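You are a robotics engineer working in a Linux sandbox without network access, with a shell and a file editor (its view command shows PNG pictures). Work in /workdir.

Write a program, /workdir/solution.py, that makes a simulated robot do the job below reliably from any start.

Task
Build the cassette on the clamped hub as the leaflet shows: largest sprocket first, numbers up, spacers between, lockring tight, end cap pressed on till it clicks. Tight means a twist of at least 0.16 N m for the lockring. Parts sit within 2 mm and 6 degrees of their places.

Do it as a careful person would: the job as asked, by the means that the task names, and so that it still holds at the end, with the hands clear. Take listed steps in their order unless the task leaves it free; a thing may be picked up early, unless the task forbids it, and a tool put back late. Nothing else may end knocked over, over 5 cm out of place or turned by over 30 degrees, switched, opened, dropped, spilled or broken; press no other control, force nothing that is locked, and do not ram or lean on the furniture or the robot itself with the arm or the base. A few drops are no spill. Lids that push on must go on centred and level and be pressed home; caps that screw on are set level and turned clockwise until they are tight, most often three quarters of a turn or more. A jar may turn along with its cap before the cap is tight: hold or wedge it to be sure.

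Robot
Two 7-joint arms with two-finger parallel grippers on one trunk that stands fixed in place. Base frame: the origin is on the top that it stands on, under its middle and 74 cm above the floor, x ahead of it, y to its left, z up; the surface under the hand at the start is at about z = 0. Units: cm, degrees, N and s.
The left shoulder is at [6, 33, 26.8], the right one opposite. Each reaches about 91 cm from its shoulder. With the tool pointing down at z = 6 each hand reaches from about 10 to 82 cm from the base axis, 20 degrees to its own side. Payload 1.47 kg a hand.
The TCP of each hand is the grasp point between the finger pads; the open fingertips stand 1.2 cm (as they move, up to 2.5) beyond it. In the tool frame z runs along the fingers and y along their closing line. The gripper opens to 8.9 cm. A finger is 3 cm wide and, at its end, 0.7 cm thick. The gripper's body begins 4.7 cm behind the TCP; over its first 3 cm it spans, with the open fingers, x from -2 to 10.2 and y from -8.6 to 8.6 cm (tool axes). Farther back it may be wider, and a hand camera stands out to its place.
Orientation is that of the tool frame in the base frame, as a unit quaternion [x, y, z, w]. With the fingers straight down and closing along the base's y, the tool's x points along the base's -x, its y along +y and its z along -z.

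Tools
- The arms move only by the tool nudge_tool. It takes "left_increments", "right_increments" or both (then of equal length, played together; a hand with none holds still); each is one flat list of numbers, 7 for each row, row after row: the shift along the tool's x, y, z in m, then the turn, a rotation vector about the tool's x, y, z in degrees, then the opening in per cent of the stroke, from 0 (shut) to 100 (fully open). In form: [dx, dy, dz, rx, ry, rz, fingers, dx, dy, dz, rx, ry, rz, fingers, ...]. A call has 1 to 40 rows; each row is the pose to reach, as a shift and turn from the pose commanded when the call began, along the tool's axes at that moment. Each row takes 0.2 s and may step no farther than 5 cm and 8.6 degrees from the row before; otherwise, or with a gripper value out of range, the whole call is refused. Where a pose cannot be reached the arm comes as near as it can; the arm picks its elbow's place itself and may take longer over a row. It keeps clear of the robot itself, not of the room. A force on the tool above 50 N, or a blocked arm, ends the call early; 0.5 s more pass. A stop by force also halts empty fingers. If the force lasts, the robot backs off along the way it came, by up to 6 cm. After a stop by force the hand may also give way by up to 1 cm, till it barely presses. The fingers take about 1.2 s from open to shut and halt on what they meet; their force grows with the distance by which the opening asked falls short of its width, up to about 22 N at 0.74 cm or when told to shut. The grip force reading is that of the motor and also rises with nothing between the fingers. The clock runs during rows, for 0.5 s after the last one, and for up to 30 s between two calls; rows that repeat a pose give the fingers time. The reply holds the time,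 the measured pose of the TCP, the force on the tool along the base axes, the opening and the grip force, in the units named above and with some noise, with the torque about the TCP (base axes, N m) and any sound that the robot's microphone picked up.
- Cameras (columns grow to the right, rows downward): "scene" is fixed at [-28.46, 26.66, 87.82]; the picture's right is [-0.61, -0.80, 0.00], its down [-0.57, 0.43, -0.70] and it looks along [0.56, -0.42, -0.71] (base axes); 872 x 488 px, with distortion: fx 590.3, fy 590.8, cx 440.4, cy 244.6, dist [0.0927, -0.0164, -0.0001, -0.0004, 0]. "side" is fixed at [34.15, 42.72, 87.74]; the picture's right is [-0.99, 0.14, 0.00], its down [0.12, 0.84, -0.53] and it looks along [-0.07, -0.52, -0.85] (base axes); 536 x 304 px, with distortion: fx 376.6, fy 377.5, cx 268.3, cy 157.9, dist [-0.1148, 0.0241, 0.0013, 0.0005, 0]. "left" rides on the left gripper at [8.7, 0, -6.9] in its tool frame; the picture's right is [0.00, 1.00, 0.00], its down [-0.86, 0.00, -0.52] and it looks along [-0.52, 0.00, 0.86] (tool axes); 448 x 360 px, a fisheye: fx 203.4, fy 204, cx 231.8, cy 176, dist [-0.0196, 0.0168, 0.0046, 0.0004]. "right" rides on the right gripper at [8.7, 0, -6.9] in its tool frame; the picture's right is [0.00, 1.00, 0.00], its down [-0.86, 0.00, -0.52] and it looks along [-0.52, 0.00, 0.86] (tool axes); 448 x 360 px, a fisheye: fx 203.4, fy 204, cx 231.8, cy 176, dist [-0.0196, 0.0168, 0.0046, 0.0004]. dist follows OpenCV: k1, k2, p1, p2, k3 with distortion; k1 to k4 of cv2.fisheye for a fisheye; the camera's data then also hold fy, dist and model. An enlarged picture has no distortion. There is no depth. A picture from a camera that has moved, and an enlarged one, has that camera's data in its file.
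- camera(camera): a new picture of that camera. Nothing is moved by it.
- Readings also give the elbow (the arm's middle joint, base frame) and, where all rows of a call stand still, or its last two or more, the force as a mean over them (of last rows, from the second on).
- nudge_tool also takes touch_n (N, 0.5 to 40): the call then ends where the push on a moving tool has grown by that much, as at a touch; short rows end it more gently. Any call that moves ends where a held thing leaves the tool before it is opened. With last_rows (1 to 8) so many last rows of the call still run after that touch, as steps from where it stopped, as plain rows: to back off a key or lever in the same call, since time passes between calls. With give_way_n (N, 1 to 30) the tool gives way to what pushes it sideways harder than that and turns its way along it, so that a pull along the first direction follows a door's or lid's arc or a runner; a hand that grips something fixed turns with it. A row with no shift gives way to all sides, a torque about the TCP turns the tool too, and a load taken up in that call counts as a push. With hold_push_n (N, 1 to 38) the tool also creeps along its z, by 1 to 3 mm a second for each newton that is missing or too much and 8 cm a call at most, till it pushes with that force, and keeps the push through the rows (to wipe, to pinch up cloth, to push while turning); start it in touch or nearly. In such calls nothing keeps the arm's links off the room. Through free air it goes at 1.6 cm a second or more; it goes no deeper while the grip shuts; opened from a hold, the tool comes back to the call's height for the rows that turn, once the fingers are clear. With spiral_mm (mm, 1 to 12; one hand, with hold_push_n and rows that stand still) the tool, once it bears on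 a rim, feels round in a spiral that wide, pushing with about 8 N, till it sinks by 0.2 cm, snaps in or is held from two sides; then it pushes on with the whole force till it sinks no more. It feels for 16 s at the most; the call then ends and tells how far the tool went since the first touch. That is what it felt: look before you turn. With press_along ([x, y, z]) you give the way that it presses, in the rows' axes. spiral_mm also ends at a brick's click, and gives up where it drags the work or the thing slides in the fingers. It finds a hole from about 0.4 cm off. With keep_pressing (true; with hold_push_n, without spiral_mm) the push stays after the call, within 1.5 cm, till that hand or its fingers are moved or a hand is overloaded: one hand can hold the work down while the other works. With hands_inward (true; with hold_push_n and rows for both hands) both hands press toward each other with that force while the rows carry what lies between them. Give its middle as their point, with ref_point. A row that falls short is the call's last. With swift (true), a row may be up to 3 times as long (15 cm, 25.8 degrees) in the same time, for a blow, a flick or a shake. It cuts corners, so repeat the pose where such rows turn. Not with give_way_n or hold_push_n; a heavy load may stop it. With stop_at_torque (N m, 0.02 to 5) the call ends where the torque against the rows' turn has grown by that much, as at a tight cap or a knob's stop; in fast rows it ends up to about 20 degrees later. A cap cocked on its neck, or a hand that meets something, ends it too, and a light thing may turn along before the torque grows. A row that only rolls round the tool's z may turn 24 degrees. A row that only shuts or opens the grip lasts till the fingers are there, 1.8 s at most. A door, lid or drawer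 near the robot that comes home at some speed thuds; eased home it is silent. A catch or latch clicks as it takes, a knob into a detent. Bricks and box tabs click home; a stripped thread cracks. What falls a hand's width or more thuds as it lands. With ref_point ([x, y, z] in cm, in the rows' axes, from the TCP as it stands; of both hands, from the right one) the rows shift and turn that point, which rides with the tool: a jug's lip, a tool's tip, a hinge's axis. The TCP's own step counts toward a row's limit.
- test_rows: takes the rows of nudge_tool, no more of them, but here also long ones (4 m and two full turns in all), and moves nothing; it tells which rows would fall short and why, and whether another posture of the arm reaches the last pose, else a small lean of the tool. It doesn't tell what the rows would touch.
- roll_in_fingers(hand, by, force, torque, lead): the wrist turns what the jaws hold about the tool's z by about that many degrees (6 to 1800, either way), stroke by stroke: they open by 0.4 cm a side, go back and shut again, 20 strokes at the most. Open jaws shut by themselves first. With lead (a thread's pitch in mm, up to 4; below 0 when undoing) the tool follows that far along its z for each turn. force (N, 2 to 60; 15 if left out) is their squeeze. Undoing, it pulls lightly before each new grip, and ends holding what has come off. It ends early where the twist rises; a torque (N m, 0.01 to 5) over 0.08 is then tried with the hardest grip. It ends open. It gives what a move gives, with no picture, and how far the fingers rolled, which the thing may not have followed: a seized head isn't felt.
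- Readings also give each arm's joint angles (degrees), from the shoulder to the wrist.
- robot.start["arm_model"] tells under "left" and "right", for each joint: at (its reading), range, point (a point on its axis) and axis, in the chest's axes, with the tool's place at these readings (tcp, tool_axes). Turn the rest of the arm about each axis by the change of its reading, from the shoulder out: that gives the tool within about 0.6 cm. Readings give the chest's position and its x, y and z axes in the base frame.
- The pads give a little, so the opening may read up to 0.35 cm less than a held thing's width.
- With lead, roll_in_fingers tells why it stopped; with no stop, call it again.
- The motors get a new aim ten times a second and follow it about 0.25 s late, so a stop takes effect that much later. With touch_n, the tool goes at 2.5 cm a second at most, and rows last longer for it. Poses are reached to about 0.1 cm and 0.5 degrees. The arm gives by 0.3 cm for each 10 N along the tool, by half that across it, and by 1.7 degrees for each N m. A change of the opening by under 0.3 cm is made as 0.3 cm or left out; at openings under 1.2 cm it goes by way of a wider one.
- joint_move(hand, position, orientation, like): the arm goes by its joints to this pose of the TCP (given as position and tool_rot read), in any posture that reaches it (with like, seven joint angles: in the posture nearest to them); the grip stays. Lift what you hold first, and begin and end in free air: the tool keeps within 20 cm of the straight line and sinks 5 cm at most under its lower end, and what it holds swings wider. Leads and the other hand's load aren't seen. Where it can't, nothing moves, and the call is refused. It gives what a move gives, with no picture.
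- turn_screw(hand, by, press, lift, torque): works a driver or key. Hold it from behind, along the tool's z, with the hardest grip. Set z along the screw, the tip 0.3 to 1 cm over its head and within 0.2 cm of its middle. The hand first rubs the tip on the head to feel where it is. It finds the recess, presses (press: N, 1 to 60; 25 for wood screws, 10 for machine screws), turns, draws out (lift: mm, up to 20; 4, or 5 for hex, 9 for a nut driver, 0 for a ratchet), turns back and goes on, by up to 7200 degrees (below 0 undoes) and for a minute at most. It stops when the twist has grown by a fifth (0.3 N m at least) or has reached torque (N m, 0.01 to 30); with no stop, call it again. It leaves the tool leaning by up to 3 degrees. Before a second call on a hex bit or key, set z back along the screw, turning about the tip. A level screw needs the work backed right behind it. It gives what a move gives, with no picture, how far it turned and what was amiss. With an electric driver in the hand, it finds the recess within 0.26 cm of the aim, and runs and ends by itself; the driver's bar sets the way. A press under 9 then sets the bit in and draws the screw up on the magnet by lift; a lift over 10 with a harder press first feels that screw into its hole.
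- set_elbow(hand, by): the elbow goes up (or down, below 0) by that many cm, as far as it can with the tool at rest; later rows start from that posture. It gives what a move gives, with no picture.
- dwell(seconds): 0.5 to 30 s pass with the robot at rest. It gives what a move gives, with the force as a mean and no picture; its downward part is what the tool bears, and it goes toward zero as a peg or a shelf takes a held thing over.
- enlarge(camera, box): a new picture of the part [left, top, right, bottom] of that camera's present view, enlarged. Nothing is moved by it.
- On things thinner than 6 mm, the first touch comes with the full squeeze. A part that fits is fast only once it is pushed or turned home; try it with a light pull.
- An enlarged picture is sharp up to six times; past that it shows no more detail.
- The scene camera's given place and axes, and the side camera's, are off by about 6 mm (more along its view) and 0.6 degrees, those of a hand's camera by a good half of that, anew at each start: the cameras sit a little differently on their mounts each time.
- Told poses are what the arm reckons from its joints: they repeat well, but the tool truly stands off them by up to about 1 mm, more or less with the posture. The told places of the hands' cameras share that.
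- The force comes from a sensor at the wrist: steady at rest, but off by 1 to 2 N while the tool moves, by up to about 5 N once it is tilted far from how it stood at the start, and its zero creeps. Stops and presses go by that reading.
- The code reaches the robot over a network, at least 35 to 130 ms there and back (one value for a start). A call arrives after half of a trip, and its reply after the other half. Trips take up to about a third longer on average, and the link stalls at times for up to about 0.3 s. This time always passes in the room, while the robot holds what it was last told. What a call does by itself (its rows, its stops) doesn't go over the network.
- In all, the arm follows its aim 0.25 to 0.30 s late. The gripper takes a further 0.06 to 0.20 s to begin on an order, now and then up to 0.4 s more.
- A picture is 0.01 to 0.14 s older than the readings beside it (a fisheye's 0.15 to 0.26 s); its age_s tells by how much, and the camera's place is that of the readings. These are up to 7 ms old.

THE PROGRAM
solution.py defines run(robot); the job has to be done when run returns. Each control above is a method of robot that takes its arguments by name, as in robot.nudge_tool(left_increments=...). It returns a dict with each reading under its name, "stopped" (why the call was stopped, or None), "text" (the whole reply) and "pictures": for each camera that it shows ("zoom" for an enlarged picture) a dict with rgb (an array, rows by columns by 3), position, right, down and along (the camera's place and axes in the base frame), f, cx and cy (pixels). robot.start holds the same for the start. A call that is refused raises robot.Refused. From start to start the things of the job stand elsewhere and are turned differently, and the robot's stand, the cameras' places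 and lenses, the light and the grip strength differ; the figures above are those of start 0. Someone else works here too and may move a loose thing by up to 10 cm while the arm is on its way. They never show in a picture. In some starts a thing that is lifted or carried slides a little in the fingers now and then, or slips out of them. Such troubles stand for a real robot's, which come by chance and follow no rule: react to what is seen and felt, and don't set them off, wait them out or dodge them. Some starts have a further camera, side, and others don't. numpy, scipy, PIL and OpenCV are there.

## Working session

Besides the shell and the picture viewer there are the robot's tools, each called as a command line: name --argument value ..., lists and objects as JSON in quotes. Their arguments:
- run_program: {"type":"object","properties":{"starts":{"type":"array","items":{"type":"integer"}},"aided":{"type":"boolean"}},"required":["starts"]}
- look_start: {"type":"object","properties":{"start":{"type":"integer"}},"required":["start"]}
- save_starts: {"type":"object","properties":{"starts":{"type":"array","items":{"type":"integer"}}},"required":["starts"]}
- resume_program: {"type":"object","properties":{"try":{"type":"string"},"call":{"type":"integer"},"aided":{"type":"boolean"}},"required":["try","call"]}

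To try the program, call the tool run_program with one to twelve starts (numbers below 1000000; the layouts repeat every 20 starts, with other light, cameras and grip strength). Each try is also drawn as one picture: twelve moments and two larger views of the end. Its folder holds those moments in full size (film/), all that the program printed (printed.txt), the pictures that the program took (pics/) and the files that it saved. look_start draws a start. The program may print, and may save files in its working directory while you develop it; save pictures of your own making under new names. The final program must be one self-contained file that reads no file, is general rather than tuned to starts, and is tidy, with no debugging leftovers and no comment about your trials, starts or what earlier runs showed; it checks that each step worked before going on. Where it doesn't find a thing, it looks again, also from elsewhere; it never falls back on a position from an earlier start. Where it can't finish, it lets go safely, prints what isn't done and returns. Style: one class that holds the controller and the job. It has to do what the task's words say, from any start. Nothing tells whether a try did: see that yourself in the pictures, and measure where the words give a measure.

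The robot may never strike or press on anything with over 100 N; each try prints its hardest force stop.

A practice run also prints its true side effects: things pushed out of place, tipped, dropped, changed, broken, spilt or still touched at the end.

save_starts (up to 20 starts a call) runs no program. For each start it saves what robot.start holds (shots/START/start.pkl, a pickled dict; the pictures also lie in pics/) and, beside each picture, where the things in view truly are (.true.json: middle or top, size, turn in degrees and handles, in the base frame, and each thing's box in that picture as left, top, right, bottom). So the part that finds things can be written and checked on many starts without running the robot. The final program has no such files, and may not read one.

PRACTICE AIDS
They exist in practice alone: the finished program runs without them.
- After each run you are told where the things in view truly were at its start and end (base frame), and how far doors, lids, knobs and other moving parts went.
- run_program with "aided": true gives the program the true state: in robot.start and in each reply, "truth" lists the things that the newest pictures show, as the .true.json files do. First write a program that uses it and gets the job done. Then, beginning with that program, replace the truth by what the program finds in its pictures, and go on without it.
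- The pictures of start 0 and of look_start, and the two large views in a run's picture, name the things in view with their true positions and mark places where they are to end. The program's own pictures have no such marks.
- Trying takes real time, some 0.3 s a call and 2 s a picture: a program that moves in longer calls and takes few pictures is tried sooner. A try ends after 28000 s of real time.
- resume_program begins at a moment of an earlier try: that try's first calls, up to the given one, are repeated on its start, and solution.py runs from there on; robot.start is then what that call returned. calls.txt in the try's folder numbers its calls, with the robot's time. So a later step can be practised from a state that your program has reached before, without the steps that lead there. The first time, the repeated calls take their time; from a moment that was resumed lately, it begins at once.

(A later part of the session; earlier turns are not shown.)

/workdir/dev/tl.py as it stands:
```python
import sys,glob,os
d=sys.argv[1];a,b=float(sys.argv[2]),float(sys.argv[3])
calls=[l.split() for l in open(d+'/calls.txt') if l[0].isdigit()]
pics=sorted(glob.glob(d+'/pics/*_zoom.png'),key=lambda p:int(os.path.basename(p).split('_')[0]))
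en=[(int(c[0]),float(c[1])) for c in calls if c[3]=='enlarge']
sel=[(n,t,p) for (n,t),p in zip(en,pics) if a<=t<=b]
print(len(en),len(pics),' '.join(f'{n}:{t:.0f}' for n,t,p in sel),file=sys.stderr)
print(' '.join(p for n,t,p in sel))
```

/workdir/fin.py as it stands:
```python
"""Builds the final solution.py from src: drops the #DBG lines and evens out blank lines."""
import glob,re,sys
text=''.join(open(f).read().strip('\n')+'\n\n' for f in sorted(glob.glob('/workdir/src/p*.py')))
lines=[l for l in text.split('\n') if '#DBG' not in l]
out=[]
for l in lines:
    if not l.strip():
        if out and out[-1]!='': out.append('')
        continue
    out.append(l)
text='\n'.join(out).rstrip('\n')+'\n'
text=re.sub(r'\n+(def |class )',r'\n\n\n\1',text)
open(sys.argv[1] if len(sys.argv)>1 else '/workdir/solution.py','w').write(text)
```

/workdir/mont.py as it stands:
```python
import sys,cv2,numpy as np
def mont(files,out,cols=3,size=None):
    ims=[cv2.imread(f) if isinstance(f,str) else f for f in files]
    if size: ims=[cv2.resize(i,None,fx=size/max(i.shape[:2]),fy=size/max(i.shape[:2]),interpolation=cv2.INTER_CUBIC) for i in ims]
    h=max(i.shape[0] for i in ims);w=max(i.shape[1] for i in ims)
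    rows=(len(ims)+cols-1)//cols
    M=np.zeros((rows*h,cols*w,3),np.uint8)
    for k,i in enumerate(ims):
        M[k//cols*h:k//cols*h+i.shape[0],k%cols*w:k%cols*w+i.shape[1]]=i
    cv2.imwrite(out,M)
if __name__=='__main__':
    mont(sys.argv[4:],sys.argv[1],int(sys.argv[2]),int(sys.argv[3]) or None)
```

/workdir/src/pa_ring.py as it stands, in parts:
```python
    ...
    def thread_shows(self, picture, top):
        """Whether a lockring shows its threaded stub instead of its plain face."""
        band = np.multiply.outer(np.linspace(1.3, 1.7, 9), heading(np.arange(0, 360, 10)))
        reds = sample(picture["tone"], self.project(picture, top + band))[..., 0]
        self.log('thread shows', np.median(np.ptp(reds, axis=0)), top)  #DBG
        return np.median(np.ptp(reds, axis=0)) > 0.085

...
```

run_program --starts '[320,314,316,322]' --aided true

```text
start 320: the program ran to its end; ended at 283 s after 213 calls; force stops 0; side effects: none; picture: runs/057_start320/film.png
truly, at the start (base frame, cm): spoke guard middle [35.2, -34.0, 7.7], turned -90.0 degrees; shiny thirty-two-tooth sprocket middle [37.6, 15.8, 7.3], turned -90.0 degrees; sprocket spacer middle [12.4, 4.3, 2.7], turned -90.0 degrees; shiny twenty-eight-tooth sprocket middle [30.3, -34.0, 6.5], turned -90.0 degrees; sprocket spacer middle [11.9, -20.6, 2.7], turned -93.0 degrees; shiny twenty-five-tooth sprocket middle [27.9, 15.8, 5.9], turned -90.0 degrees; sprocket spacer middle [18.8, 4.2, 2.7], turned -90.0 degrees; shiny twenty-two-tooth sprocket middle [32.7, 15.8, 5.3], turned -90.0 degrees; sprocket spacer middle [18.3, -20.9, 2.7], turned -93.0 degrees; shiny twenty-tooth sprocket middle [20.6, -34.0, 4.9], turned -90.0 degrees; sprocket spacer middle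 [25.2, 4.2, 2.7], turned -90.0 degrees; shiny eighteen-tooth sprocket middle [23.1, 15.7, 4.5], turned -90.0 degrees; sprocket spacer middle [24.7, -21.2, 2.7], turned -93.0 degrees; shiny sixteen-tooth sprocket middle [25.4, -34.0, 4.1], turned -90.0 degrees; sprocket spacer middle [31.6, 4.2, 2.7], turned -90.0 degrees; shiny fourteen-tooth sprocket middle [18.2, 15.7, 3.7], turned -90.0 degrees
truly, at the end (base frame, cm): spoke guard middle [35.2, -34.0, 7.7], turned -90.0 degrees; shiny thirty-two-tooth sprocket middle [37.6, 15.8, 7.3], turned -90.0 degrees; sprocket spacer middle [12.4, 4.3, 2.7], turned -90.0 degrees; shiny twenty-eight-tooth sprocket middle [30.3, -34.0, 6.5], turned -90.0 degrees; sprocket spacer middle [11.9, -20.6, 2.7], turned -93.0 degrees; shiny twenty-five-tooth sprocket middle [27.9, 15.8, 5.9], turned -90.0 degrees; sprocket spacer middle [18.8, 4.2, 2.7], turned -90.0 degrees; shiny twenty-two-tooth sprocket middle [32.7, 15.8, 5.3], turned -90.0 degrees; sprocket spacer middle [18.3, -20.9, 2.7], turned -93.0 degrees; shiny twenty-tooth sprocket middle [20.6, -34.0, 4.9], turned -90.0 degrees; sprocket spacer middle [25.2, 4.2, 2.7], turned -90.0 degrees; shiny eighteen-tooth sprocket middle [23.1, 15.7, 4.5], turned -90.0 degrees; sprocket spacer middle [24.7, -21.2, 2.7], turned -93.0 degrees; shiny sixteen-tooth sprocket middle [25.4, -34.0, 4.1], turned -90.0 degrees; sprocket spacer middle [31.6, 4.2, 2.7], turned -90.0 degrees; shiny fourteen-tooth sprocket middle [18.2, 15.7, 3.7], turned -90.0 degrees
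ok 0 left
ok 1 right
2 the lockring is not where it was seen
ok 3 left

start 314: the program ran to its end; ended at 361 s after 263 calls; force stops 0; side effects: none; picture: runs/057_start314/film.png
truly, at the start (base frame, cm): spoke guard middle [48.0, -8.2, 7.7], turned -90.0 degrees; shiny thirty-two-tooth sprocket middle [42.4, 40.8, 7.3], turned -85.0 degrees; sprocket spacer middle [18.8, 26.2, 2.7], turned -84.0 degrees; shiny twenty-eight-tooth sprocket middle [43.1, -8.2, 6.5], turned -90.0 degrees; sprocket spacer middle [22.9, 5.6, 2.7], turned -97.0 degrees; shiny twenty-five-tooth sprocket middle [32.8, 39.9, 5.9], turned -85.0 degrees; sprocket spacer middle [25.1, 26.9, 2.7], turned -84.0 degrees; shiny twenty-two-tooth sprocket middle [37.5, 40.3, 5.3], turned -85.0 degrees; sprocket spacer middle [29.2, 4.8, 2.7], turned -97.0 degrees; shiny twenty-tooth sprocket middle [33.5, -8.2, 4.9], turned -90.0 degrees; sprocket spacer middle [31.5, 27.6, 2.7], turned -84.0 degrees; shiny eighteen-tooth sprocket middle [27.9, 39.4, 4.5], turned -85.0 degrees; sprocket spacer middle [35.6, 4.0, 2.7], turned -97.0 degrees; shiny sixteen-tooth sprocket middle [38.2, -8.2, 4.1], turned -90.0 degrees; sprocket spacer middle [37.9, 28.3, 2.7], turned -84.0 degrees; shiny fourteen-tooth sprocket middle [23.1, 38.9, 3.7], turned -85.0 degrees
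truly, at the end (base frame, cm): spoke guard middle [48.0, -8.2, 7.7], turned -90.0 degrees; shiny thirty-two-tooth sprocket middle [42.4, 40.8, 7.3], turned -85.0 degrees; sprocket spacer middle [18.8, 26.2, 2.7], turned -84.0 degrees; shiny twenty-eight-tooth sprocket middle [43.1, -8.2, 6.5], turned -90.0 degrees; sprocket spacer middle [22.9, 5.6, 2.7], turned -97.0 degrees; shiny twenty-five-tooth sprocket middle [32.8, 39.9, 5.9], turned -85.0 degrees; sprocket spacer middle [25.1, 26.9, 2.7], turned -84.0 degrees; shiny twenty-two-tooth sprocket middle [37.5, 40.3, 5.3], turned -85.0 degrees; sprocket spacer middle [29.2, 4.8, 2.7], turned -97.0 degrees; shiny twenty-tooth sprocket middle [33.5, -8.2, 4.9], turned -90.0 degrees; sprocket spacer middle [31.5, 27.6, 2.7], turned -84.0 degrees; shiny eighteen-tooth sprocket middle [27.9, 39.4, 4.5], turned -85.0 degrees; sprocket spacer middle [35.6, 4.0, 2.7], turned -97.0 degrees; shiny sixteen-tooth sprocket middle [38.2, -8.2, 4.1], turned -90.0 degrees; sprocket spacer middle [37.9, 28.3, 2.7], turned -84.0 degrees; shiny fourteen-tooth sprocket middle [23.1, 38.9, 3.7], turned -85.0 degrees
ok 0 left
ok 1 right
ok 2 left
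ok 3 left

start 316: the program ran to its end; ended at 258 s after 174 calls; force stops 0; side effects: none; picture: runs/057_start316/film.png
truly, at the start (base frame, cm): spoke guard middle [40.2, -38.4, 7.7], turned -85.0 degrees; shiny thirty-two-tooth sprocket middle [45.1, 11.0, 7.3], turned -90.0 degrees; sprocket spacer middle [26.9, -0.9, 2.7], turned -90.0 degrees; shiny twenty-eight-tooth sprocket middle [35.3, -38.7, 6.5], turned -85.0 degrees; sprocket spacer middle [24.8, -25.5, 2.7], turned -83.0 degrees; shiny twenty-five-tooth sprocket middle [35.5, 11.0, 5.9], turned -90.0 degrees; sprocket spacer middle [33.3, -0.9, 2.7], turned -90.0 degrees; shiny twenty-two-tooth sprocket middle [40.2, 11.0, 5.3], turned -90.0 degrees; sprocket spacer middle [31.1, -24.8, 2.7], turned -83.0 degrees; shiny twenty-tooth sprocket middle [25.7, -39.5, 4.9], turned -85.0 degrees; sprocket spacer middle [39.7, -0.9, 2.7], turned -90.0 degrees; shiny eighteen-tooth sprocket middle [30.6, 11.0, 4.5], turned -90.0 degrees; sprocket spacer middle [37.5, -24.0, 2.7], turned -83.0 degrees; shiny sixteen-tooth sprocket middle [30.5, -39.1, 4.1], turned -85.0 degrees; sprocket spacer middle [46.1, -0.8, 2.7], turned -90.0 degrees; shiny fourteen-tooth sprocket middle [25.8, 11.0, 3.7], turned -90.0 degrees
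truly, at the end (base frame, cm): spoke guard middle [40.2, -38.4, 7.7], turned -85.0 degrees; shiny thirty-two-tooth sprocket middle [45.1, 11.0, 7.3], turned -90.0 degrees; sprocket spacer middle [27.0, -0.6, 2.7], turned -90.0 degrees; shiny twenty-eight-tooth sprocket middle [35.3, -38.7, 6.5], turned -85.0 degrees; sprocket spacer middle [24.8, -25.5, 2.7], turned -83.0 degrees; shiny twenty-five-tooth sprocket middle [35.5, 11.0, 5.9], turned -90.0 degrees; sprocket spacer middle [33.4, -0.7, 2.7], turned -90.0 degrees; shiny twenty-two-tooth sprocket middle [40.2, 11.0, 5.3], turned -90.0 degrees; sprocket spacer middle [31.1, -24.8, 2.7], turned -83.0 degrees; shiny twenty-tooth sprocket middle [25.7, -39.5, 4.9], turned -85.0 degrees; sprocket spacer middle [39.8, -0.7, 2.7], turned -90.0 degrees; shiny eighteen-tooth sprocket middle [30.6, 11.0, 4.5], turned -90.0 degrees; sprocket spacer middle [37.5, -24.0, 2.7], turned -83.0 degrees; shiny sixteen-tooth sprocket middle [30.5, -39.1, 4.1], turned -85.0 degrees; sprocket spacer middle [46.2, -0.7, 2.7], turned -90.0 degrees; shiny fourteen-tooth sprocket middle [25.8, 11.0, 3.7], turned -90.0 degrees
0 the right arm cannot get to its work
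1 the fingers met something on their way to the part
2 the right arm cannot get to its work
3 the lockring is not where it was seen

start 322: the program ran to its end; ended at 384 s after 243 calls; force stops 0; side effects: none; picture: runs/057_start322/film.png
truly, at the start (base frame, cm): spoke guard middle [35.1, -24.0, 7.7], turned -90.0 degrees; shiny thirty-two-tooth sprocket middle [39.9, 24.8, 7.3], turned -88.0 degrees; sprocket spacer middle [17.5, 13.3, 2.7], turned -89.0 degrees; shiny twenty-eight-tooth sprocket middle [30.3, -24.0, 6.5], turned -90.0 degrees; sprocket spacer middle [15.4, -12.5, 2.7], turned -87.0 degrees; shiny twenty-five-tooth sprocket middle [30.2, 24.4, 5.9], turned -88.0 degrees; sprocket spacer middle [23.8, 13.4, 2.7], turned -89.0 degrees; shiny twenty-two-tooth sprocket middle [35.0, 24.6, 5.3], turned -88.0 degrees; sprocket spacer middle [21.8, -12.2, 2.7], turned -87.0 degrees; shiny twenty-tooth sprocket middle [20.6, -24.0, 4.9], turned -90.0 degrees; sprocket spacer middle [30.2, 13.6, 2.7], turned -89.0 degrees; shiny eighteen-tooth sprocket middle [25.4, 24.2, 4.5], turned -88.0 degrees; sprocket spacer middle [28.2, -11.9, 2.7], turned -87.0 degrees; shiny sixteen-tooth sprocket middle [25.4, -24.0, 4.1], turned -90.0 degrees; sprocket spacer middle [36.6, 13.7, 2.7], turned -89.0 degrees; shiny fourteen-tooth sprocket middle [20.5, 24.0, 3.7], turned -88.0 degrees
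truly, at the end (base frame, cm): spoke guard middle [35.1, -24.0, 7.7], turned -90.0 degrees; shiny thirty-two-tooth sprocket middle [39.9, 24.8, 7.3], turned -88.0 degrees; sprocket spacer middle [17.5, 13.4, 2.7], turned -89.0 degrees; shiny twenty-eight-tooth sprocket middle [30.3, -24.0, 6.5], turned -90.0 degrees; sprocket spacer middle [15.5, -13.0, 2.7], turned -86.0 degrees; shiny twenty-five-tooth sprocket middle [30.2, 24.4, 5.9], turned -88.0 degrees; sprocket spacer middle [23.9, 13.5, 2.7], turned -89.0 degrees; shiny twenty-two-tooth sprocket middle [35.0, 24.6, 5.3], turned -88.0 degrees; sprocket spacer middle [21.8, -12.5, 2.7], turned -86.0 degrees; shiny twenty-tooth sprocket middle [20.6, -24.0, 4.9], turned -90.0 degrees; sprocket spacer middle [30.3, 13.6, 2.7], turned -89.0 degrees; shiny eighteen-tooth sprocket middle [25.4, 24.2, 4.5], turned -88.0 degrees; sprocket spacer middle [28.2, -12.1, 2.7], turned -86.0 degrees; shiny sixteen-tooth sprocket middle [25.4, -24.0, 4.1], turned -90.0 degrees; sprocket spacer middle [36.7, 13.8, 2.7], turned -89.0 degrees; shiny fourteen-tooth sprocket middle [20.5, 24.0, 3.7], turned -88.0 degrees
0 the right arm cannot get to its work
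1 the fingers met something on their way to the part
2 the right arm cannot get to its work
3 the right arm cannot get to its work
```

```bash
cd /workdir; cp sol_056.py solution.py; for s in 320 314 316 322; do echo == $s; grep -E "take |thread shows|in hand|station|route|LOST|send|REFUSED|hop|touch|test rows" runs/057_start$s/log.txt | awk -F']' '{t=substr($1,2)+0; if (t>50) print}' | cut -c1-210 | head -48; done; python3 mont.py v/b.png 8 200 $(for s in 320 314 316 322; do python3 dev/tl.py runs/057_start$s 60 400 2>/dev/null; done)
```

```text
== 320
[57] send {'left': 9999, 'right': 0}
[66] send {'left': 0, 'right': 0}
[75] send {'left': 125, 'right': 125}
[80] route right 3.5 17 3
[88] take lockring right 0 200 [14.09, -2.61, 1.37] [-0.15, -0.13, -0.03] 1.0
[96] route right 3.5 17 3
[100] REFUSED right [89.48, -78.69, -92.8, 155.06, -155.57, -28.21, 45.22] it found no way there; nothing moved
[100] route right 2.5 17 2
[100] REFUSED right [89.48, -78.69, -92.8, 155.06, -155.57, -28.21, 45.22] it found no way there; nothing moved
[100] route right 2.0 17 3
[102] REFUSED right [89.48, -78.69, -92.8, 155.06, -155.57, -28.21, 45.22] it found no way there; nothing moved
[102] route right 2.5 0 2
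[102] REFUSED right [89.48, -78.69, -92.8, 155.06, -155.57, -28.21, 45.22] it found no way there; nothing moved
[102] route right 2.0 0 3
[107] route left 3.5 17 3
[114] route left 2.5 17 3
[119] route left 2.0 17 3
[134] route right 2.5 17 2
[137] in hand lockring slide [0.01, -0.09, 0.05] [1.84, 57.25] 0.96
[137] route left 3.5 17 3
[150] route left 3.5 17 3
[155] send {'left': 0, 'right': 0}
[160] send {'left': 127, 'right': 127}
[162] route left 3.5 17 3
[167] take lockring left 0 200 [14.21, -2.5, 0.94] [-0.04, -0.09, -0.46] 1.0
[176] thread shows 0.1899999976158142 [14.21, -2.5, 0.94]
[176] route left 3.5 17 6
[179] REFUSED left [-14.09, -9.54, 82.14, 119.27, 91.04, 11.12, -28.07] it found no way there; nothing moved
[179] route left 2.5 17 3
[181] REFUSED left [-77.77, 36.58, 125.81, 157.13, 124.72, 38.57, 79.2] it found no way there; nothing moved
[181] route left 2.0 17 3
[199] route left 3.5 17 3
[204] in hand lockring slide [-0.04, 0.02, -0.09] [-0.64, -57.29] 0.96
[204] route right 3.5 17 3
[216] route right 3.5 17 3
[219] send {'left': 0, 'right': 0}
[226] send {'left': 125, 'right': 125}
[230] route right 3.5 17 3
[235] take lockring right 0 280 [13.53, -1.7, 1.4] [-0.65, 0.76, 0.0] 0.0
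[235] take lockring right 0 280 [15.44, -0.83, 2.41] [1.26, 1.62, 1.01] 0.04
[235] take lockring right 0 280 [15.05, -0.93, 3.65] [0.87, 1.52, 2.25] 0.06
[235] take lockring right 0 280 [15.02, -0.76, 0.1] [0.85, 1.69, -1.3] 0.0
[235] take lockring right 0 280 [12.26, -4.5, -1.42] [-1.91, -2.05, -2.82] 0.06
[238] route right 3.5 17 3
[241] send {'left': 0, 'right': 0}
[247] send {'left': 1, 'right': 92}
[250] route left 3.5 17 3
[258] take lockring left 0 260 [8.5, -9.43, 1.45] [-0.05, -0.06, 0.05] 0.92
== 314
[56] send {'left': 0, 'right': 0}
[57] REFUSED left [-54.26, -51.91, 100.99, 79.4, 11.27, 98.18, 135.26] it found no way there; nothing moved
[57] route left 2.5 17 2
[57] REFUSED left [-54.26, -51.91, 100.99, 79.4, 11.27, 98.18, 135.26] it found no way there; nothing moved
[57] route left 2.0 17 3
[57] REFUSED left [-54.45, -57.66, 95.26, 86.56, 16.17, 87.13, 99.06] it found no way there; nothing moved
[57] route left 2.5 0 2
[57] REFUSED left [-54.26, -51.91, 100.99, 79.4, 11.27, 98.18, 135.26] it found no way there; nothing moved
[57] route left 2.0 0 3
[59] REFUSED left [-54.26, -51.91, 100.99, 79.4, 11.27, 98.18, 135.26] it found no way there; nothing moved
[59] route left 1.5 0 3
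[60] REFUSED left [-54.26, -51.91, 100.99, 79.4, 11.27, 98.18, 135.26] it found no way there; nothing moved
[60] station fails left [-54.26, -51.91, 100.99, 79.4, 11.27, 98.18, 135.26] 48.28
[60] route left 3.5 17 3
[65] send {'left': 0, 'right': 0}
[71] send {'left': 151, 'right': 62}
[75] route right 3.5 17 3
[82] take lockring right 0 40 [20.39, 19.01, 1.45] [0.06, 0.18, 0.05] 0.98
[92] route right 3.5 17 3
[94] REFUSED right [-16.49, 46.02, 57.82, 132.28, -64.43, -48.69, 48.16] it found no way there; nothing moved
[94] route right 2.5 17 2
[94] REFUSED right [-16.49, 46.02, 57.82, 132.28, -64.43, -48.69, 48.16] it found no way there; nothing moved
[94] route right 2.0 17 3
[95] REFUSED right [-16.49, 46.02, 57.82, 132.28, -64.43, -48.69, 48.16] it found no way there; nothing moved
[95] route right 2.5 0 2
[95] REFUSED right [-16.49, 46.02, 57.82, 132.28, -64.43, -48.69, 48.16] it found no way there; nothing moved
[95] route right 2.0 0 3
[96] REFUSED right [-16.49, 46.02, 57.82, 132.28, -64.43, -48.69, 48.16] it found no way there; nothing moved
[96] route right 1.5 0 3
[113] route right 3.5 17 3
[119] in hand lockring slide [0.03, 0.03, 0.17] [4.04, 56.99] 0.92
[119] route left 3.5 17 3
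[119] REFUSED left [119.01, -38.33, -33.88, 140.12, 122.7, -23.99, -23.89] it found no way there; nothing moved
[119] route left 2.5 17 3
[119] REFUSED left [85.3, -52.93, -33.31, 163.0, 110.93, -7.45, -30.21] it found no way there; nothing moved
[119] route left 2.0 17 3
[123] REFUSED left [136.63, -52.68, -64.57, 157.74, 127.23, -64.43, -25.66] it found no way there; nothing moved
[123] route left 2.5 0 2
[123] REFUSED left [136.63, -52.68, -64.57, 157.74, 127.23, -64.43, -25.66] it found no way there; nothing moved
[123] route left 2.0 0 3
[134] route left 3.5 17 3
[141] send {'left': 0, 'right': 0}
[145] send {'left': 39, 'right': 52}
[147] route left 3.5 17 3
[156] take lockring left 0 180 [20.52, 18.92, 0.87] [-0.12, -0.04, -0.53] 0.96
[165] thread shows 0.17000000178813934 [20.52, 18.92, 0.87]
[165] route left 3.5 17 3
[167] REFUSED left [83.44, -45.58, -89.4, 138.93, 39.99, 78.92, 102.81] it found no way there; nothing moved
== 316
[53] route left 3.5 17 3
[58] send {'left': 0, 'right': 0}
[60] route left 3.5 17 3
[64] send {'left': 0, 'right': 0}
[70] send {'left': 100, 'right': 115}
[73] route left 3.5 17 3
[79] take lockring left -25 180 [25.82, -7.49, 1.4] [-0.07, -0.06, 0.0] 0.92
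[88] route left 3.5 17 3
[107] route left 3.5 17 3
[112] in hand lockring slide [0.05, 0.01, 0.11] [4.26, -57.12] 0.85
[128] route right 3.5 17 3
[131] send {'left': 0, 'right': 0}
[137] send {'left': 32, 'right': 32}
[139] route left 3.5 17 3
[144] take lockring left 0 180 [23.75, -5.74, 0.87] [-0.14, -0.09, -0.53] 1.0
[150] route left 3.5 17 3
[155] send {'left': 0, 'right': 0}
[160] send {'left': 64, 'right': 64}
[165] route right 3.5 17 3
[171] take lockring right 0 100 [23.74, -5.82, 0.84] [-0.1, 0.08, -0.56] 0.92
[180] thread shows 0.3799999952316284 [23.74, -5.82, 0.84]
[180] route right 3.5 17 3
[219] in hand lockring slide [0.02, -0.01, 0.22] [3.98, -57.08] 0.83
[236] send {'left': 0, 'right': 0}
[241] send {'left': 28, 'right': 28}
[245] route right 3.5 17 3
[252] take lockring right 0 100 [24.9, -4.46, 1.26] [1.16, 1.32, -0.14] 0.1
[252] take lockring right 0 100 [24.89, -4.24, 2.43] [1.15, 1.53, 1.03] 0.06
[252] take lockring right 0 100 [24.79, -3.89, 3.37] [1.05, 1.89, 1.97] 0.08
[252] take lockring right 0 100 [25.2, -4.98, 0.08] [1.45, 0.8, -1.32] 0.06
[252] take lockring right 0 100 [25.3, -5.26, -1.35] [1.56, 0.52, -2.75] 0.08
[255] route right 3.5 17 3
== 322
[53] send {'left': 103, 'right': 0}
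[60] route right 3.5 17 3
[65] send {'left': 0, 'right': 0}
[72] send {'left': 202, 'right': 203}
[75] route left 3.5 17 5
[87] take lockring left -25 160 [16.9, 5.5, 1.32] [-0.0, -0.1, -0.08] 0.92
[96] route left 3.5 17 3
[118] in hand lockring slide [-0.26, -0.03, 0.13] [15.37, -55.17] 0.9
[118] route right 3.5 17 3
[135] route right 3.5 17 3
[139] send {'left': 0, 'right': 0}
[144] send {'left': 96, 'right': 37}
[148] route right 3.5 17 1
[148] route right 2.5 17 3
[159] take lockring right 0 100 [13.71, 8.92, 0.84] [-0.01, 0.08, -0.56] 0.96
[164] route right 3.5 17 4
[172] send {'left': 0, 'right': 0}
[177] send {'left': 140, 'right': 71}
[182] route right 3.5 17 4
[190] take lockring right 0 20 [13.77, 8.91, 0.88] [0.11, 0.33, -0.52] 0.96
[199] thread shows 0.49000000953674316 [13.77, 8.91, 0.88]
[202] REFUSED right [107.07, -84.4, -65.31, 161.07, 117.42, -2.44, -22.25] it found no way there; nothing moved
[202] route right 2.5 17 2
[202] REFUSED right [107.07, -84.4, -65.31, 161.07, 117.42, -2.44, -22.25] it found no way there; nothing moved
[202] route right 2.0 17 3
[204] route right 2.5 0 2
[208] route left 3.5 17 3
[217] route left 2.5 17 3
[226] route left 2.0 17 3
[233] route left 2.5 0 3
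[240] route left 2.0 0 3
[254] route right 2.5 17 2
[257] route left 3.5 17 3
[263] route right 3.5 17 3
[267] REFUSED right [89.45, -76.89, -93.3, 154.95, -153.05, -29.26, 17.53] it found no way there; nothing moved
[267] route right 2.5 17 2
[267] REFUSED right [89.45, -76.89, -93.3, 154.95, -153.05, -29.26, 17.53] it found no way there; nothing moved
[267] route right 2.0 17 3
[281] route left 3.5 17 3
[287] in hand lockring slide [-0.13, -0.04, 0.25] [-3.32, -57.12] 0.92
[287] route right 3.5 17 3
[303] route right 3.5 17 3
[308] send {'left': 0, 'right': 0}
[313] send {'left': 41, 'right': 122}
[316] route left 3.5 17 3
[321] take lockring left 0 80 [13.79, -7.21, 0.8] [0.06, -0.26, -0.6] 0.98
[321] take lockring left 0 80 [13.79, -7.22, 0.79] [0.06, -0.26, -0.61] 1.0
[321] take lockring left 0 80 [13.78, -5.11, 3.33] [0.05, 1.84, 1.93] 0.25
```

```bash
cd /workdir && awk -F']' '{t=substr($1,2)+0; if (t>=144 && t<=150) print}' runs/057_start316/log.txt | cut -c1-230; awk -F']' '{t=substr($1,2)+0; if (t>=159 && t<=164) print}' runs/057_start322/log.txt | cut -c1-230; grep -h "thread shows" runs/057_*/log.txt; awk -F']' '{t=substr($1,2)+0; if (t>=100 && t<=120) print}' runs/057_start314/log.txt | grep glide | cut -c1-200; awk -F']' '{t=substr($1,2)+0; if (t>=321) print}' runs/057_start322/log.txt | grep -v jm | cut -c1-170 | head -40
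```

```text
[144] take lockring left 0 180 [23.75, -5.74, 0.87] [-0.14, -0.09, -0.53] 1.0
[144] glide left [23.75, -5.74, 6.29] err [-0.01, 0.05, -0.01] w 5.28 F [0.2, 0.1, -0.2]  []
[145] glide left [23.75, -5.74, 2.29] err [-0.06, -0.09, 0.93] w 5.28 F [0.1, -0.1, 0.8] stopped in row 2 (left hand): the force on the tool changed by as much []
[148] glide left [23.69, -5.83, 3.22] err [0.05, 0.1, 0.01] w 5.28 F [0.1, 0.0, 0.0]  []
[148] glide left [23.71, -5.82, 9.22] err [0.02, 0.1, 0.02] w 5.28 F [0.1, 0.2, -0.2]  []
[150] route left 3.5 17 3
[150] jm left [23.45, 2.81, 22.43] [12.19, -24.36, 56.9, 132.54, -6.13, 72.37, -92.98] dq 2.71 None
[159] take lockring right 0 100 [13.71, 8.92, 0.84] [-0.01, 0.08, -0.56] 0.96
[159] glide right [13.71, 8.92, 6.26] err [0.02, -0.01, -0.01] w 5.24 F [0.0, 0.4, 0.2]  []
[160] glide right [13.71, 8.92, 2.26] err [0.01, 0.06, 1.01] w 5.24 F [0.1, 0.3, 0.2] stopped in row 2 (right hand): the force on the tool changed by as muc []
[162] glide right [13.72, 8.98, 3.27] err [0.01, 0.0, 0.0] w 5.24 F [-0.3, -0.4, 0.9]  []
[163] glide right [13.7, 8.98, 9.27] err [-0.02, -0.04, -0.03] w 5.24 F [-0.2, 0.2, -0.3]  []
[164] route right 3.5 17 4
[164] jm right [10.8, 7.1, 12.54] [26.97, 0.52, 57.23, 133.69, -3.21, 52.11, -4.53] dq 0.73 None
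[165] thread shows 0.17000000178813934 [20.52, 18.92, 0.87]
[234] thread shows 0.019999999552965164 [20.46, 19.13, 1.5]
[305] thread shows 0.5 [20.32, 18.88, 0.9]
[180] thread shows 0.3799999952316284 [23.74, -5.82, 0.84]
[176] thread shows 0.1899999976158142 [14.21, -2.5, 0.94]
[267] thread shows 0.029999999329447746 [8.5, -9.43, 1.45]
[199] thread shows 0.49000000953674316 [13.77, 8.91, 0.88]
[331] thread shows 0.5400000214576721 [13.79, -7.2, 0.81]
[100] glide left [25.55, 46.69, 44.29] err [-0.01, -0.06, -0.01] w 5.28 F [0.1, -0.1, 0.0]  []
[103] glide left [35.83, 27.22, 28.99] err [0.04, -0.0, 0.03] w 5.28 F [2.7, -1.5, 0.1]  []
[104] glide left [35.81, 18.22, 29.01] err [-0.03, -0.03, -0.01] w 5.28 F [2.6, -1.7, -0.2]  []
[108] glide left [35.81, 18.22, 29.01] err [0.0, -0.0, 0.02] w 3.76 F [3.4, -1.7, 0.2]  []
[110] glide right [35.82, 14.53, 29.0] err [-0.01, -0.01, -0.01] w 5.32 F [-0.2, 0.3, -0.3]  []
[112] glide right [35.8, 7.53, 29.02] err [-0.05, -0.03, -0.03] w 5.32 F [-0.3, 0.5, -0.1]  []
[321] take lockring left 0 80 [13.79, -7.21, 0.8] [0.06, -0.26, -0.6] 0.98
[321] take lockring left 0 80 [13.79, -7.22, 0.79] [0.06, -0.26, -0.61] 1.0
[321] take lockring left 0 80 [13.78, -5.11, 3.33] [0.05, 1.84, 1.93] 0.25
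[321] take lockring left 0 80 [13.79, -7.2, 0.81] [0.06, -0.25, -0.59] 0.98
[321] glide left [13.79, -7.2, 6.23] err [-0.04, 0.0, 0.03] w 5.28 F [0.1, 0.7, 0.4]  []
[322] glide left [13.79, -7.2, 2.23] err [0.03, 0.04, 0.03] w 5.28 F [0.1, 0.6, 0.6]  []
[325] glide left [13.79, -7.2, 2.23] err [0.02, -0.01, 0.22] w 3.76 F [-0.4, 2.5, 6.7]  []
[327] glide left [13.79, -7.2, 3.23] err [0.03, 0.01, 0.02] w 3.76 F [0.1, 0.7, 0.2]  []
[328] glide left [13.79, -7.2, 3.73] err [-0.0, 0.01, -0.03] w 3.76 F [0.1, 0.5, 0.1]  []
[329] glide left [13.79, -7.2, 7.73] err [0.04, 0.0, -0.01] w 3.76 F [0.4, 0.3, -0.1]  []
[331] thread shows 0.5400000214576721 [13.79, -7.2, 0.81]
[331] route left 3.5 17 3
[339] glide left [25.83, 2.32, 29.0] err [0.01, 0.01, -0.02] w 3.76 F [2.2, 1.5, -0.5]  []
[340] glide right [25.55, -46.69, 44.29] err [-0.01, 0.02, 0.02] w 5.24 F [-0.2, 0.1, 0.2]  []
[340] route right 3.5 17 3
[343] route right 2.5 17 2
[343] REFUSED right [89.34, -74.66, -95.61, 156.03, -148.16, -30.04, 0.92] it found no way there; nothing moved
[343] route right 2.0 17 3
[346] glide right [25.83, -10.41, 28.96] err [-0.0, 0.0, -0.01] w 5.24 F [1.5, 0.1, 0.6]  []
[347] glide right [25.84, -1.41, 28.97] err [-0.04, -0.02, -0.03] w 5.24 F [1.4, -0.1, 0.6]  []
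[352] glide right [25.84, -1.41, 28.97] err [-0.06, -0.03, -0.04] w 3.76 F [1.6, -0.3, 0.3]  []
[354] glide left [25.83, 2.32, 29.0] err [0.0, 0.01, -0.02] w 5.32 F [2.4, 1.3, -0.3]  []
[355] glide left [25.83, 9.32, 29.01] err [0.02, -0.04, -0.04] w 5.32 F [2.4, 1.1, -0.2]  []
[356] route left 3.5 17 3
[362] in hand lockring slide [-0.14, -0.01, -0.16] [-0.06, -57.29] 1.0
[362] route right 3.5 17 3
[364] route right 2.5 17 2
[367] glide right [13.83, -7.1, 21.0] err [0.0, 0.0, 0.03] w 3.76 F [-0.1, 0.3, -0.2]  []
[368] glide right [13.83, -7.1, 1.0] err [-0.01, -0.01, 1.68] w 3.76 F [-0.4, 0.3, 0.6] stopped in row 6 (right hand): the force on the tool changed by as muc []
[376] glide right [13.82, -7.11, 2.68] err [0.0, 0.0, -0.01] w 5.2 F [-0.1, 0.2, 0.2]  []
[377] glide right [13.8, -7.11, 11.68] err [0.04, -0.02, -0.02] w 5.2 F [-0.4, 0.4, 0.1]  []
[378] route right 3.5 17 3
```

View /workdir/v/b.png

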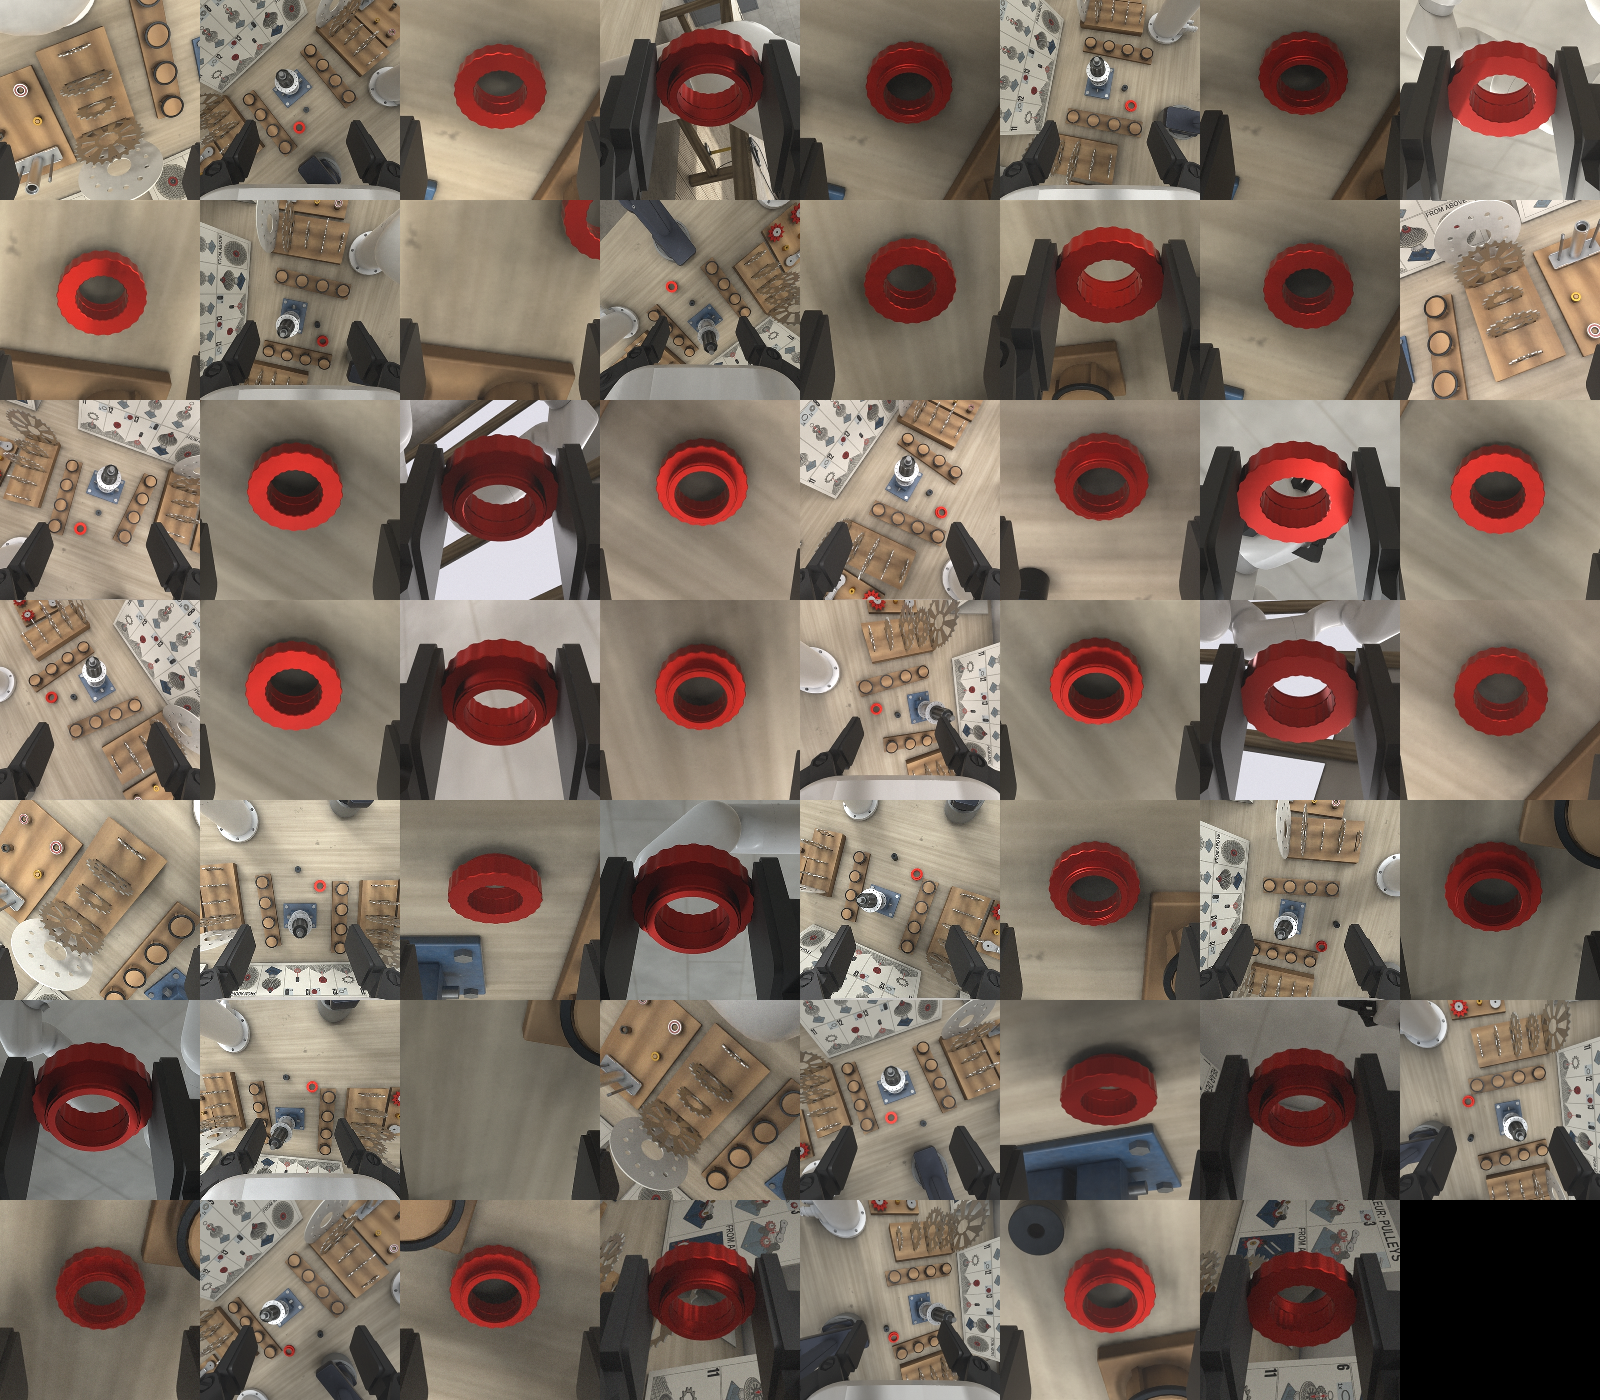

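```bash
cd /workdir && sed -i 's/axis=0)) > 0.085/axis=0)) > 0.1/' src/pa_ring.py && python3 fin.py && grep -n '.\{121,\}' solution.py; grep -n 'DBG\|self.log\|open(' solution.py; python3 -m pyflakes solution.py 2>&1 | head; diff sol_056.py solution.py; head -20 solution.py; tail -5 solution.py; cp solution.py sol_058.py
```

```text
python3.13: No module named pyflakes
243a244
>         self.owners = {}
1053c1054,1057
<         """Tells which plate stands where, in racks that are where wide pictures show them or where they last were."""
---
>         """Tells which plate stands where, in racks that are where wide pictures show them or where they last were.
> 
>         An empty slot looks much like a plate seen edge on, so a slot that had one plate is not given to another.
>         """
1065c1069,1070
<                 scores += list(score)
---
>                 scores += [row - 0.5 * np.not_equal(wanted, self.owners.get((side, n), wanted))
>                            for n, row in enumerate(score, -2)]
1069a1075,1080
>     def note_owner(self, middle, k):
>         """Notes which plate belongs in the slot at this place."""
>         for side, (place, yaw) in self.racks.items():
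>             if np.linalg.norm((middle - place)[:2]) < RACK_HALF[0]:
>                 self.owners[side, round((middle - place) @ heading(yaw) / SLOT_PITCH)] = k
> 
1274a1286
>         self.note_owner(middle, k)
1306a1319,1320
>         self.note_owner(middle, None)
>         self.note_owner(self.racked[k][0], k)
1645c1659,1694
<         return hand, (top - grasp) @ axes, axes.T @ seen
---
>         taken = hand, (top - grasp) @ axes, axes.T @ seen
>         upside_down = name == "lockring" and self.attempt and self.thread_shows(picture, top)
>         return self.turn_over(name, *taken) if upside_down else taken
> 
>     def thread_shows(self, picture, top):
>         """Whether a lockring shows its threaded stub instead of its plain face."""
>         band = np.multiply.outer(np.linspace(1.3, 1.7, 9), heading(np.arange(0, 360, 10)))
>         reds = sample(picture["tone"], self.project(picture, top + band))[..., 0]
>         return np.median(np.ptp(reds, axis=0)) > 0.1
> 
>     def turn_over(self, name, giver, offset, held):
>         """The other hand takes a held round part from its far side; gives that hand and the part's pose in it."""
>         hand, (radius, _, thick, _, _, depth) = OTHER[giver], ROUND[name]
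>         opening, bearings = 2 * radius + 1.6, np.array([70, 90, 110]) * (1 if giver == "left" else -1)
> 
>         def approaches(p, axes):
>             face = axes @ held[:, 2]
>             grasp = p + axes @ offset + face * (depth - thick - finger_reach(2 * radius))
>             tools = [tool_frame(face, flip * unit(np.cross(face, axes[:, 1]))) for flip in (1, -1)]
>             return [[(grasp - face * away, tool) for away in (9, 6.5)] for tool in tools]
> 
>         turns = [turn(heading(b), roll) @ tool_frame(heading(b), UP) @ held.T
>                  for b in bearings for roll in range(0, 360, 45)]
>         offers = [(level(self.hub, 29) - axes @ offset, axes) for axes in turns]
>         taking = self.costs(hand, [track for offer in offers for track in approaches(*offer)], opening)
>         self.go(giver, [[offer] for offer in offers], taking.reshape(-1, 2).min(1))
>         (p, axes), load = self.pose(giver), self.load[giver]
>         tracks = approaches(p, axes)
>         self.grip(hand, opening)
>         near, tool = tracks[self.go(hand, tracks)][1]
>         self.close_on(hand, (near + 6.5 * tool[:, 2], tool), 2 * radius - 0.22, 2 * radius + 0.2)
>         self.let_go(giver, opening)
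>         self.shift(giver, -7 * axes[:, 2])
>         self.load[hand] = load
>         self.park(giver)
>         return hand, UP * (finger_reach(2 * radius) - depth), turn([1, 0, 0], 180)
"""Builds a nine-speed cassette on a clamped hub.

Sprockets are pinched by their faces and fed onto the splines from the side while the other hand's camera watches
from above. Spacers, lockring and end cap are taken by their rims and lined up with the carrying hand's own camera.
Lengths are in cm and angles in degrees; a pose is a pair (position, rotation matrix) in the base frame.
"""
from contextlib import suppress
from functools import partial
from itertools import islice

import cv2
import numpy as np
from scipy.optimize import least_squares, linear_sum_assignment
from scipy.spatial.distance import cdist
from scipy.spatial.transform import Rotation

HANDS = ("left", "right")
OTHER = {"left": "right", "right": "left"}
UP, LEVEL, ORIGIN = np.array([0.0, 0.0, 1.0]), np.eye(3), np.zeros(3)
STROKE, NO_LOAD = 8.9, np.zeros((0, 4))
        print("Not done: " + ", ".join(name for name, _ in steps) if steps else "The cassette is built.")


def run(robot):
    CassetteBuilder(robot).build()
```

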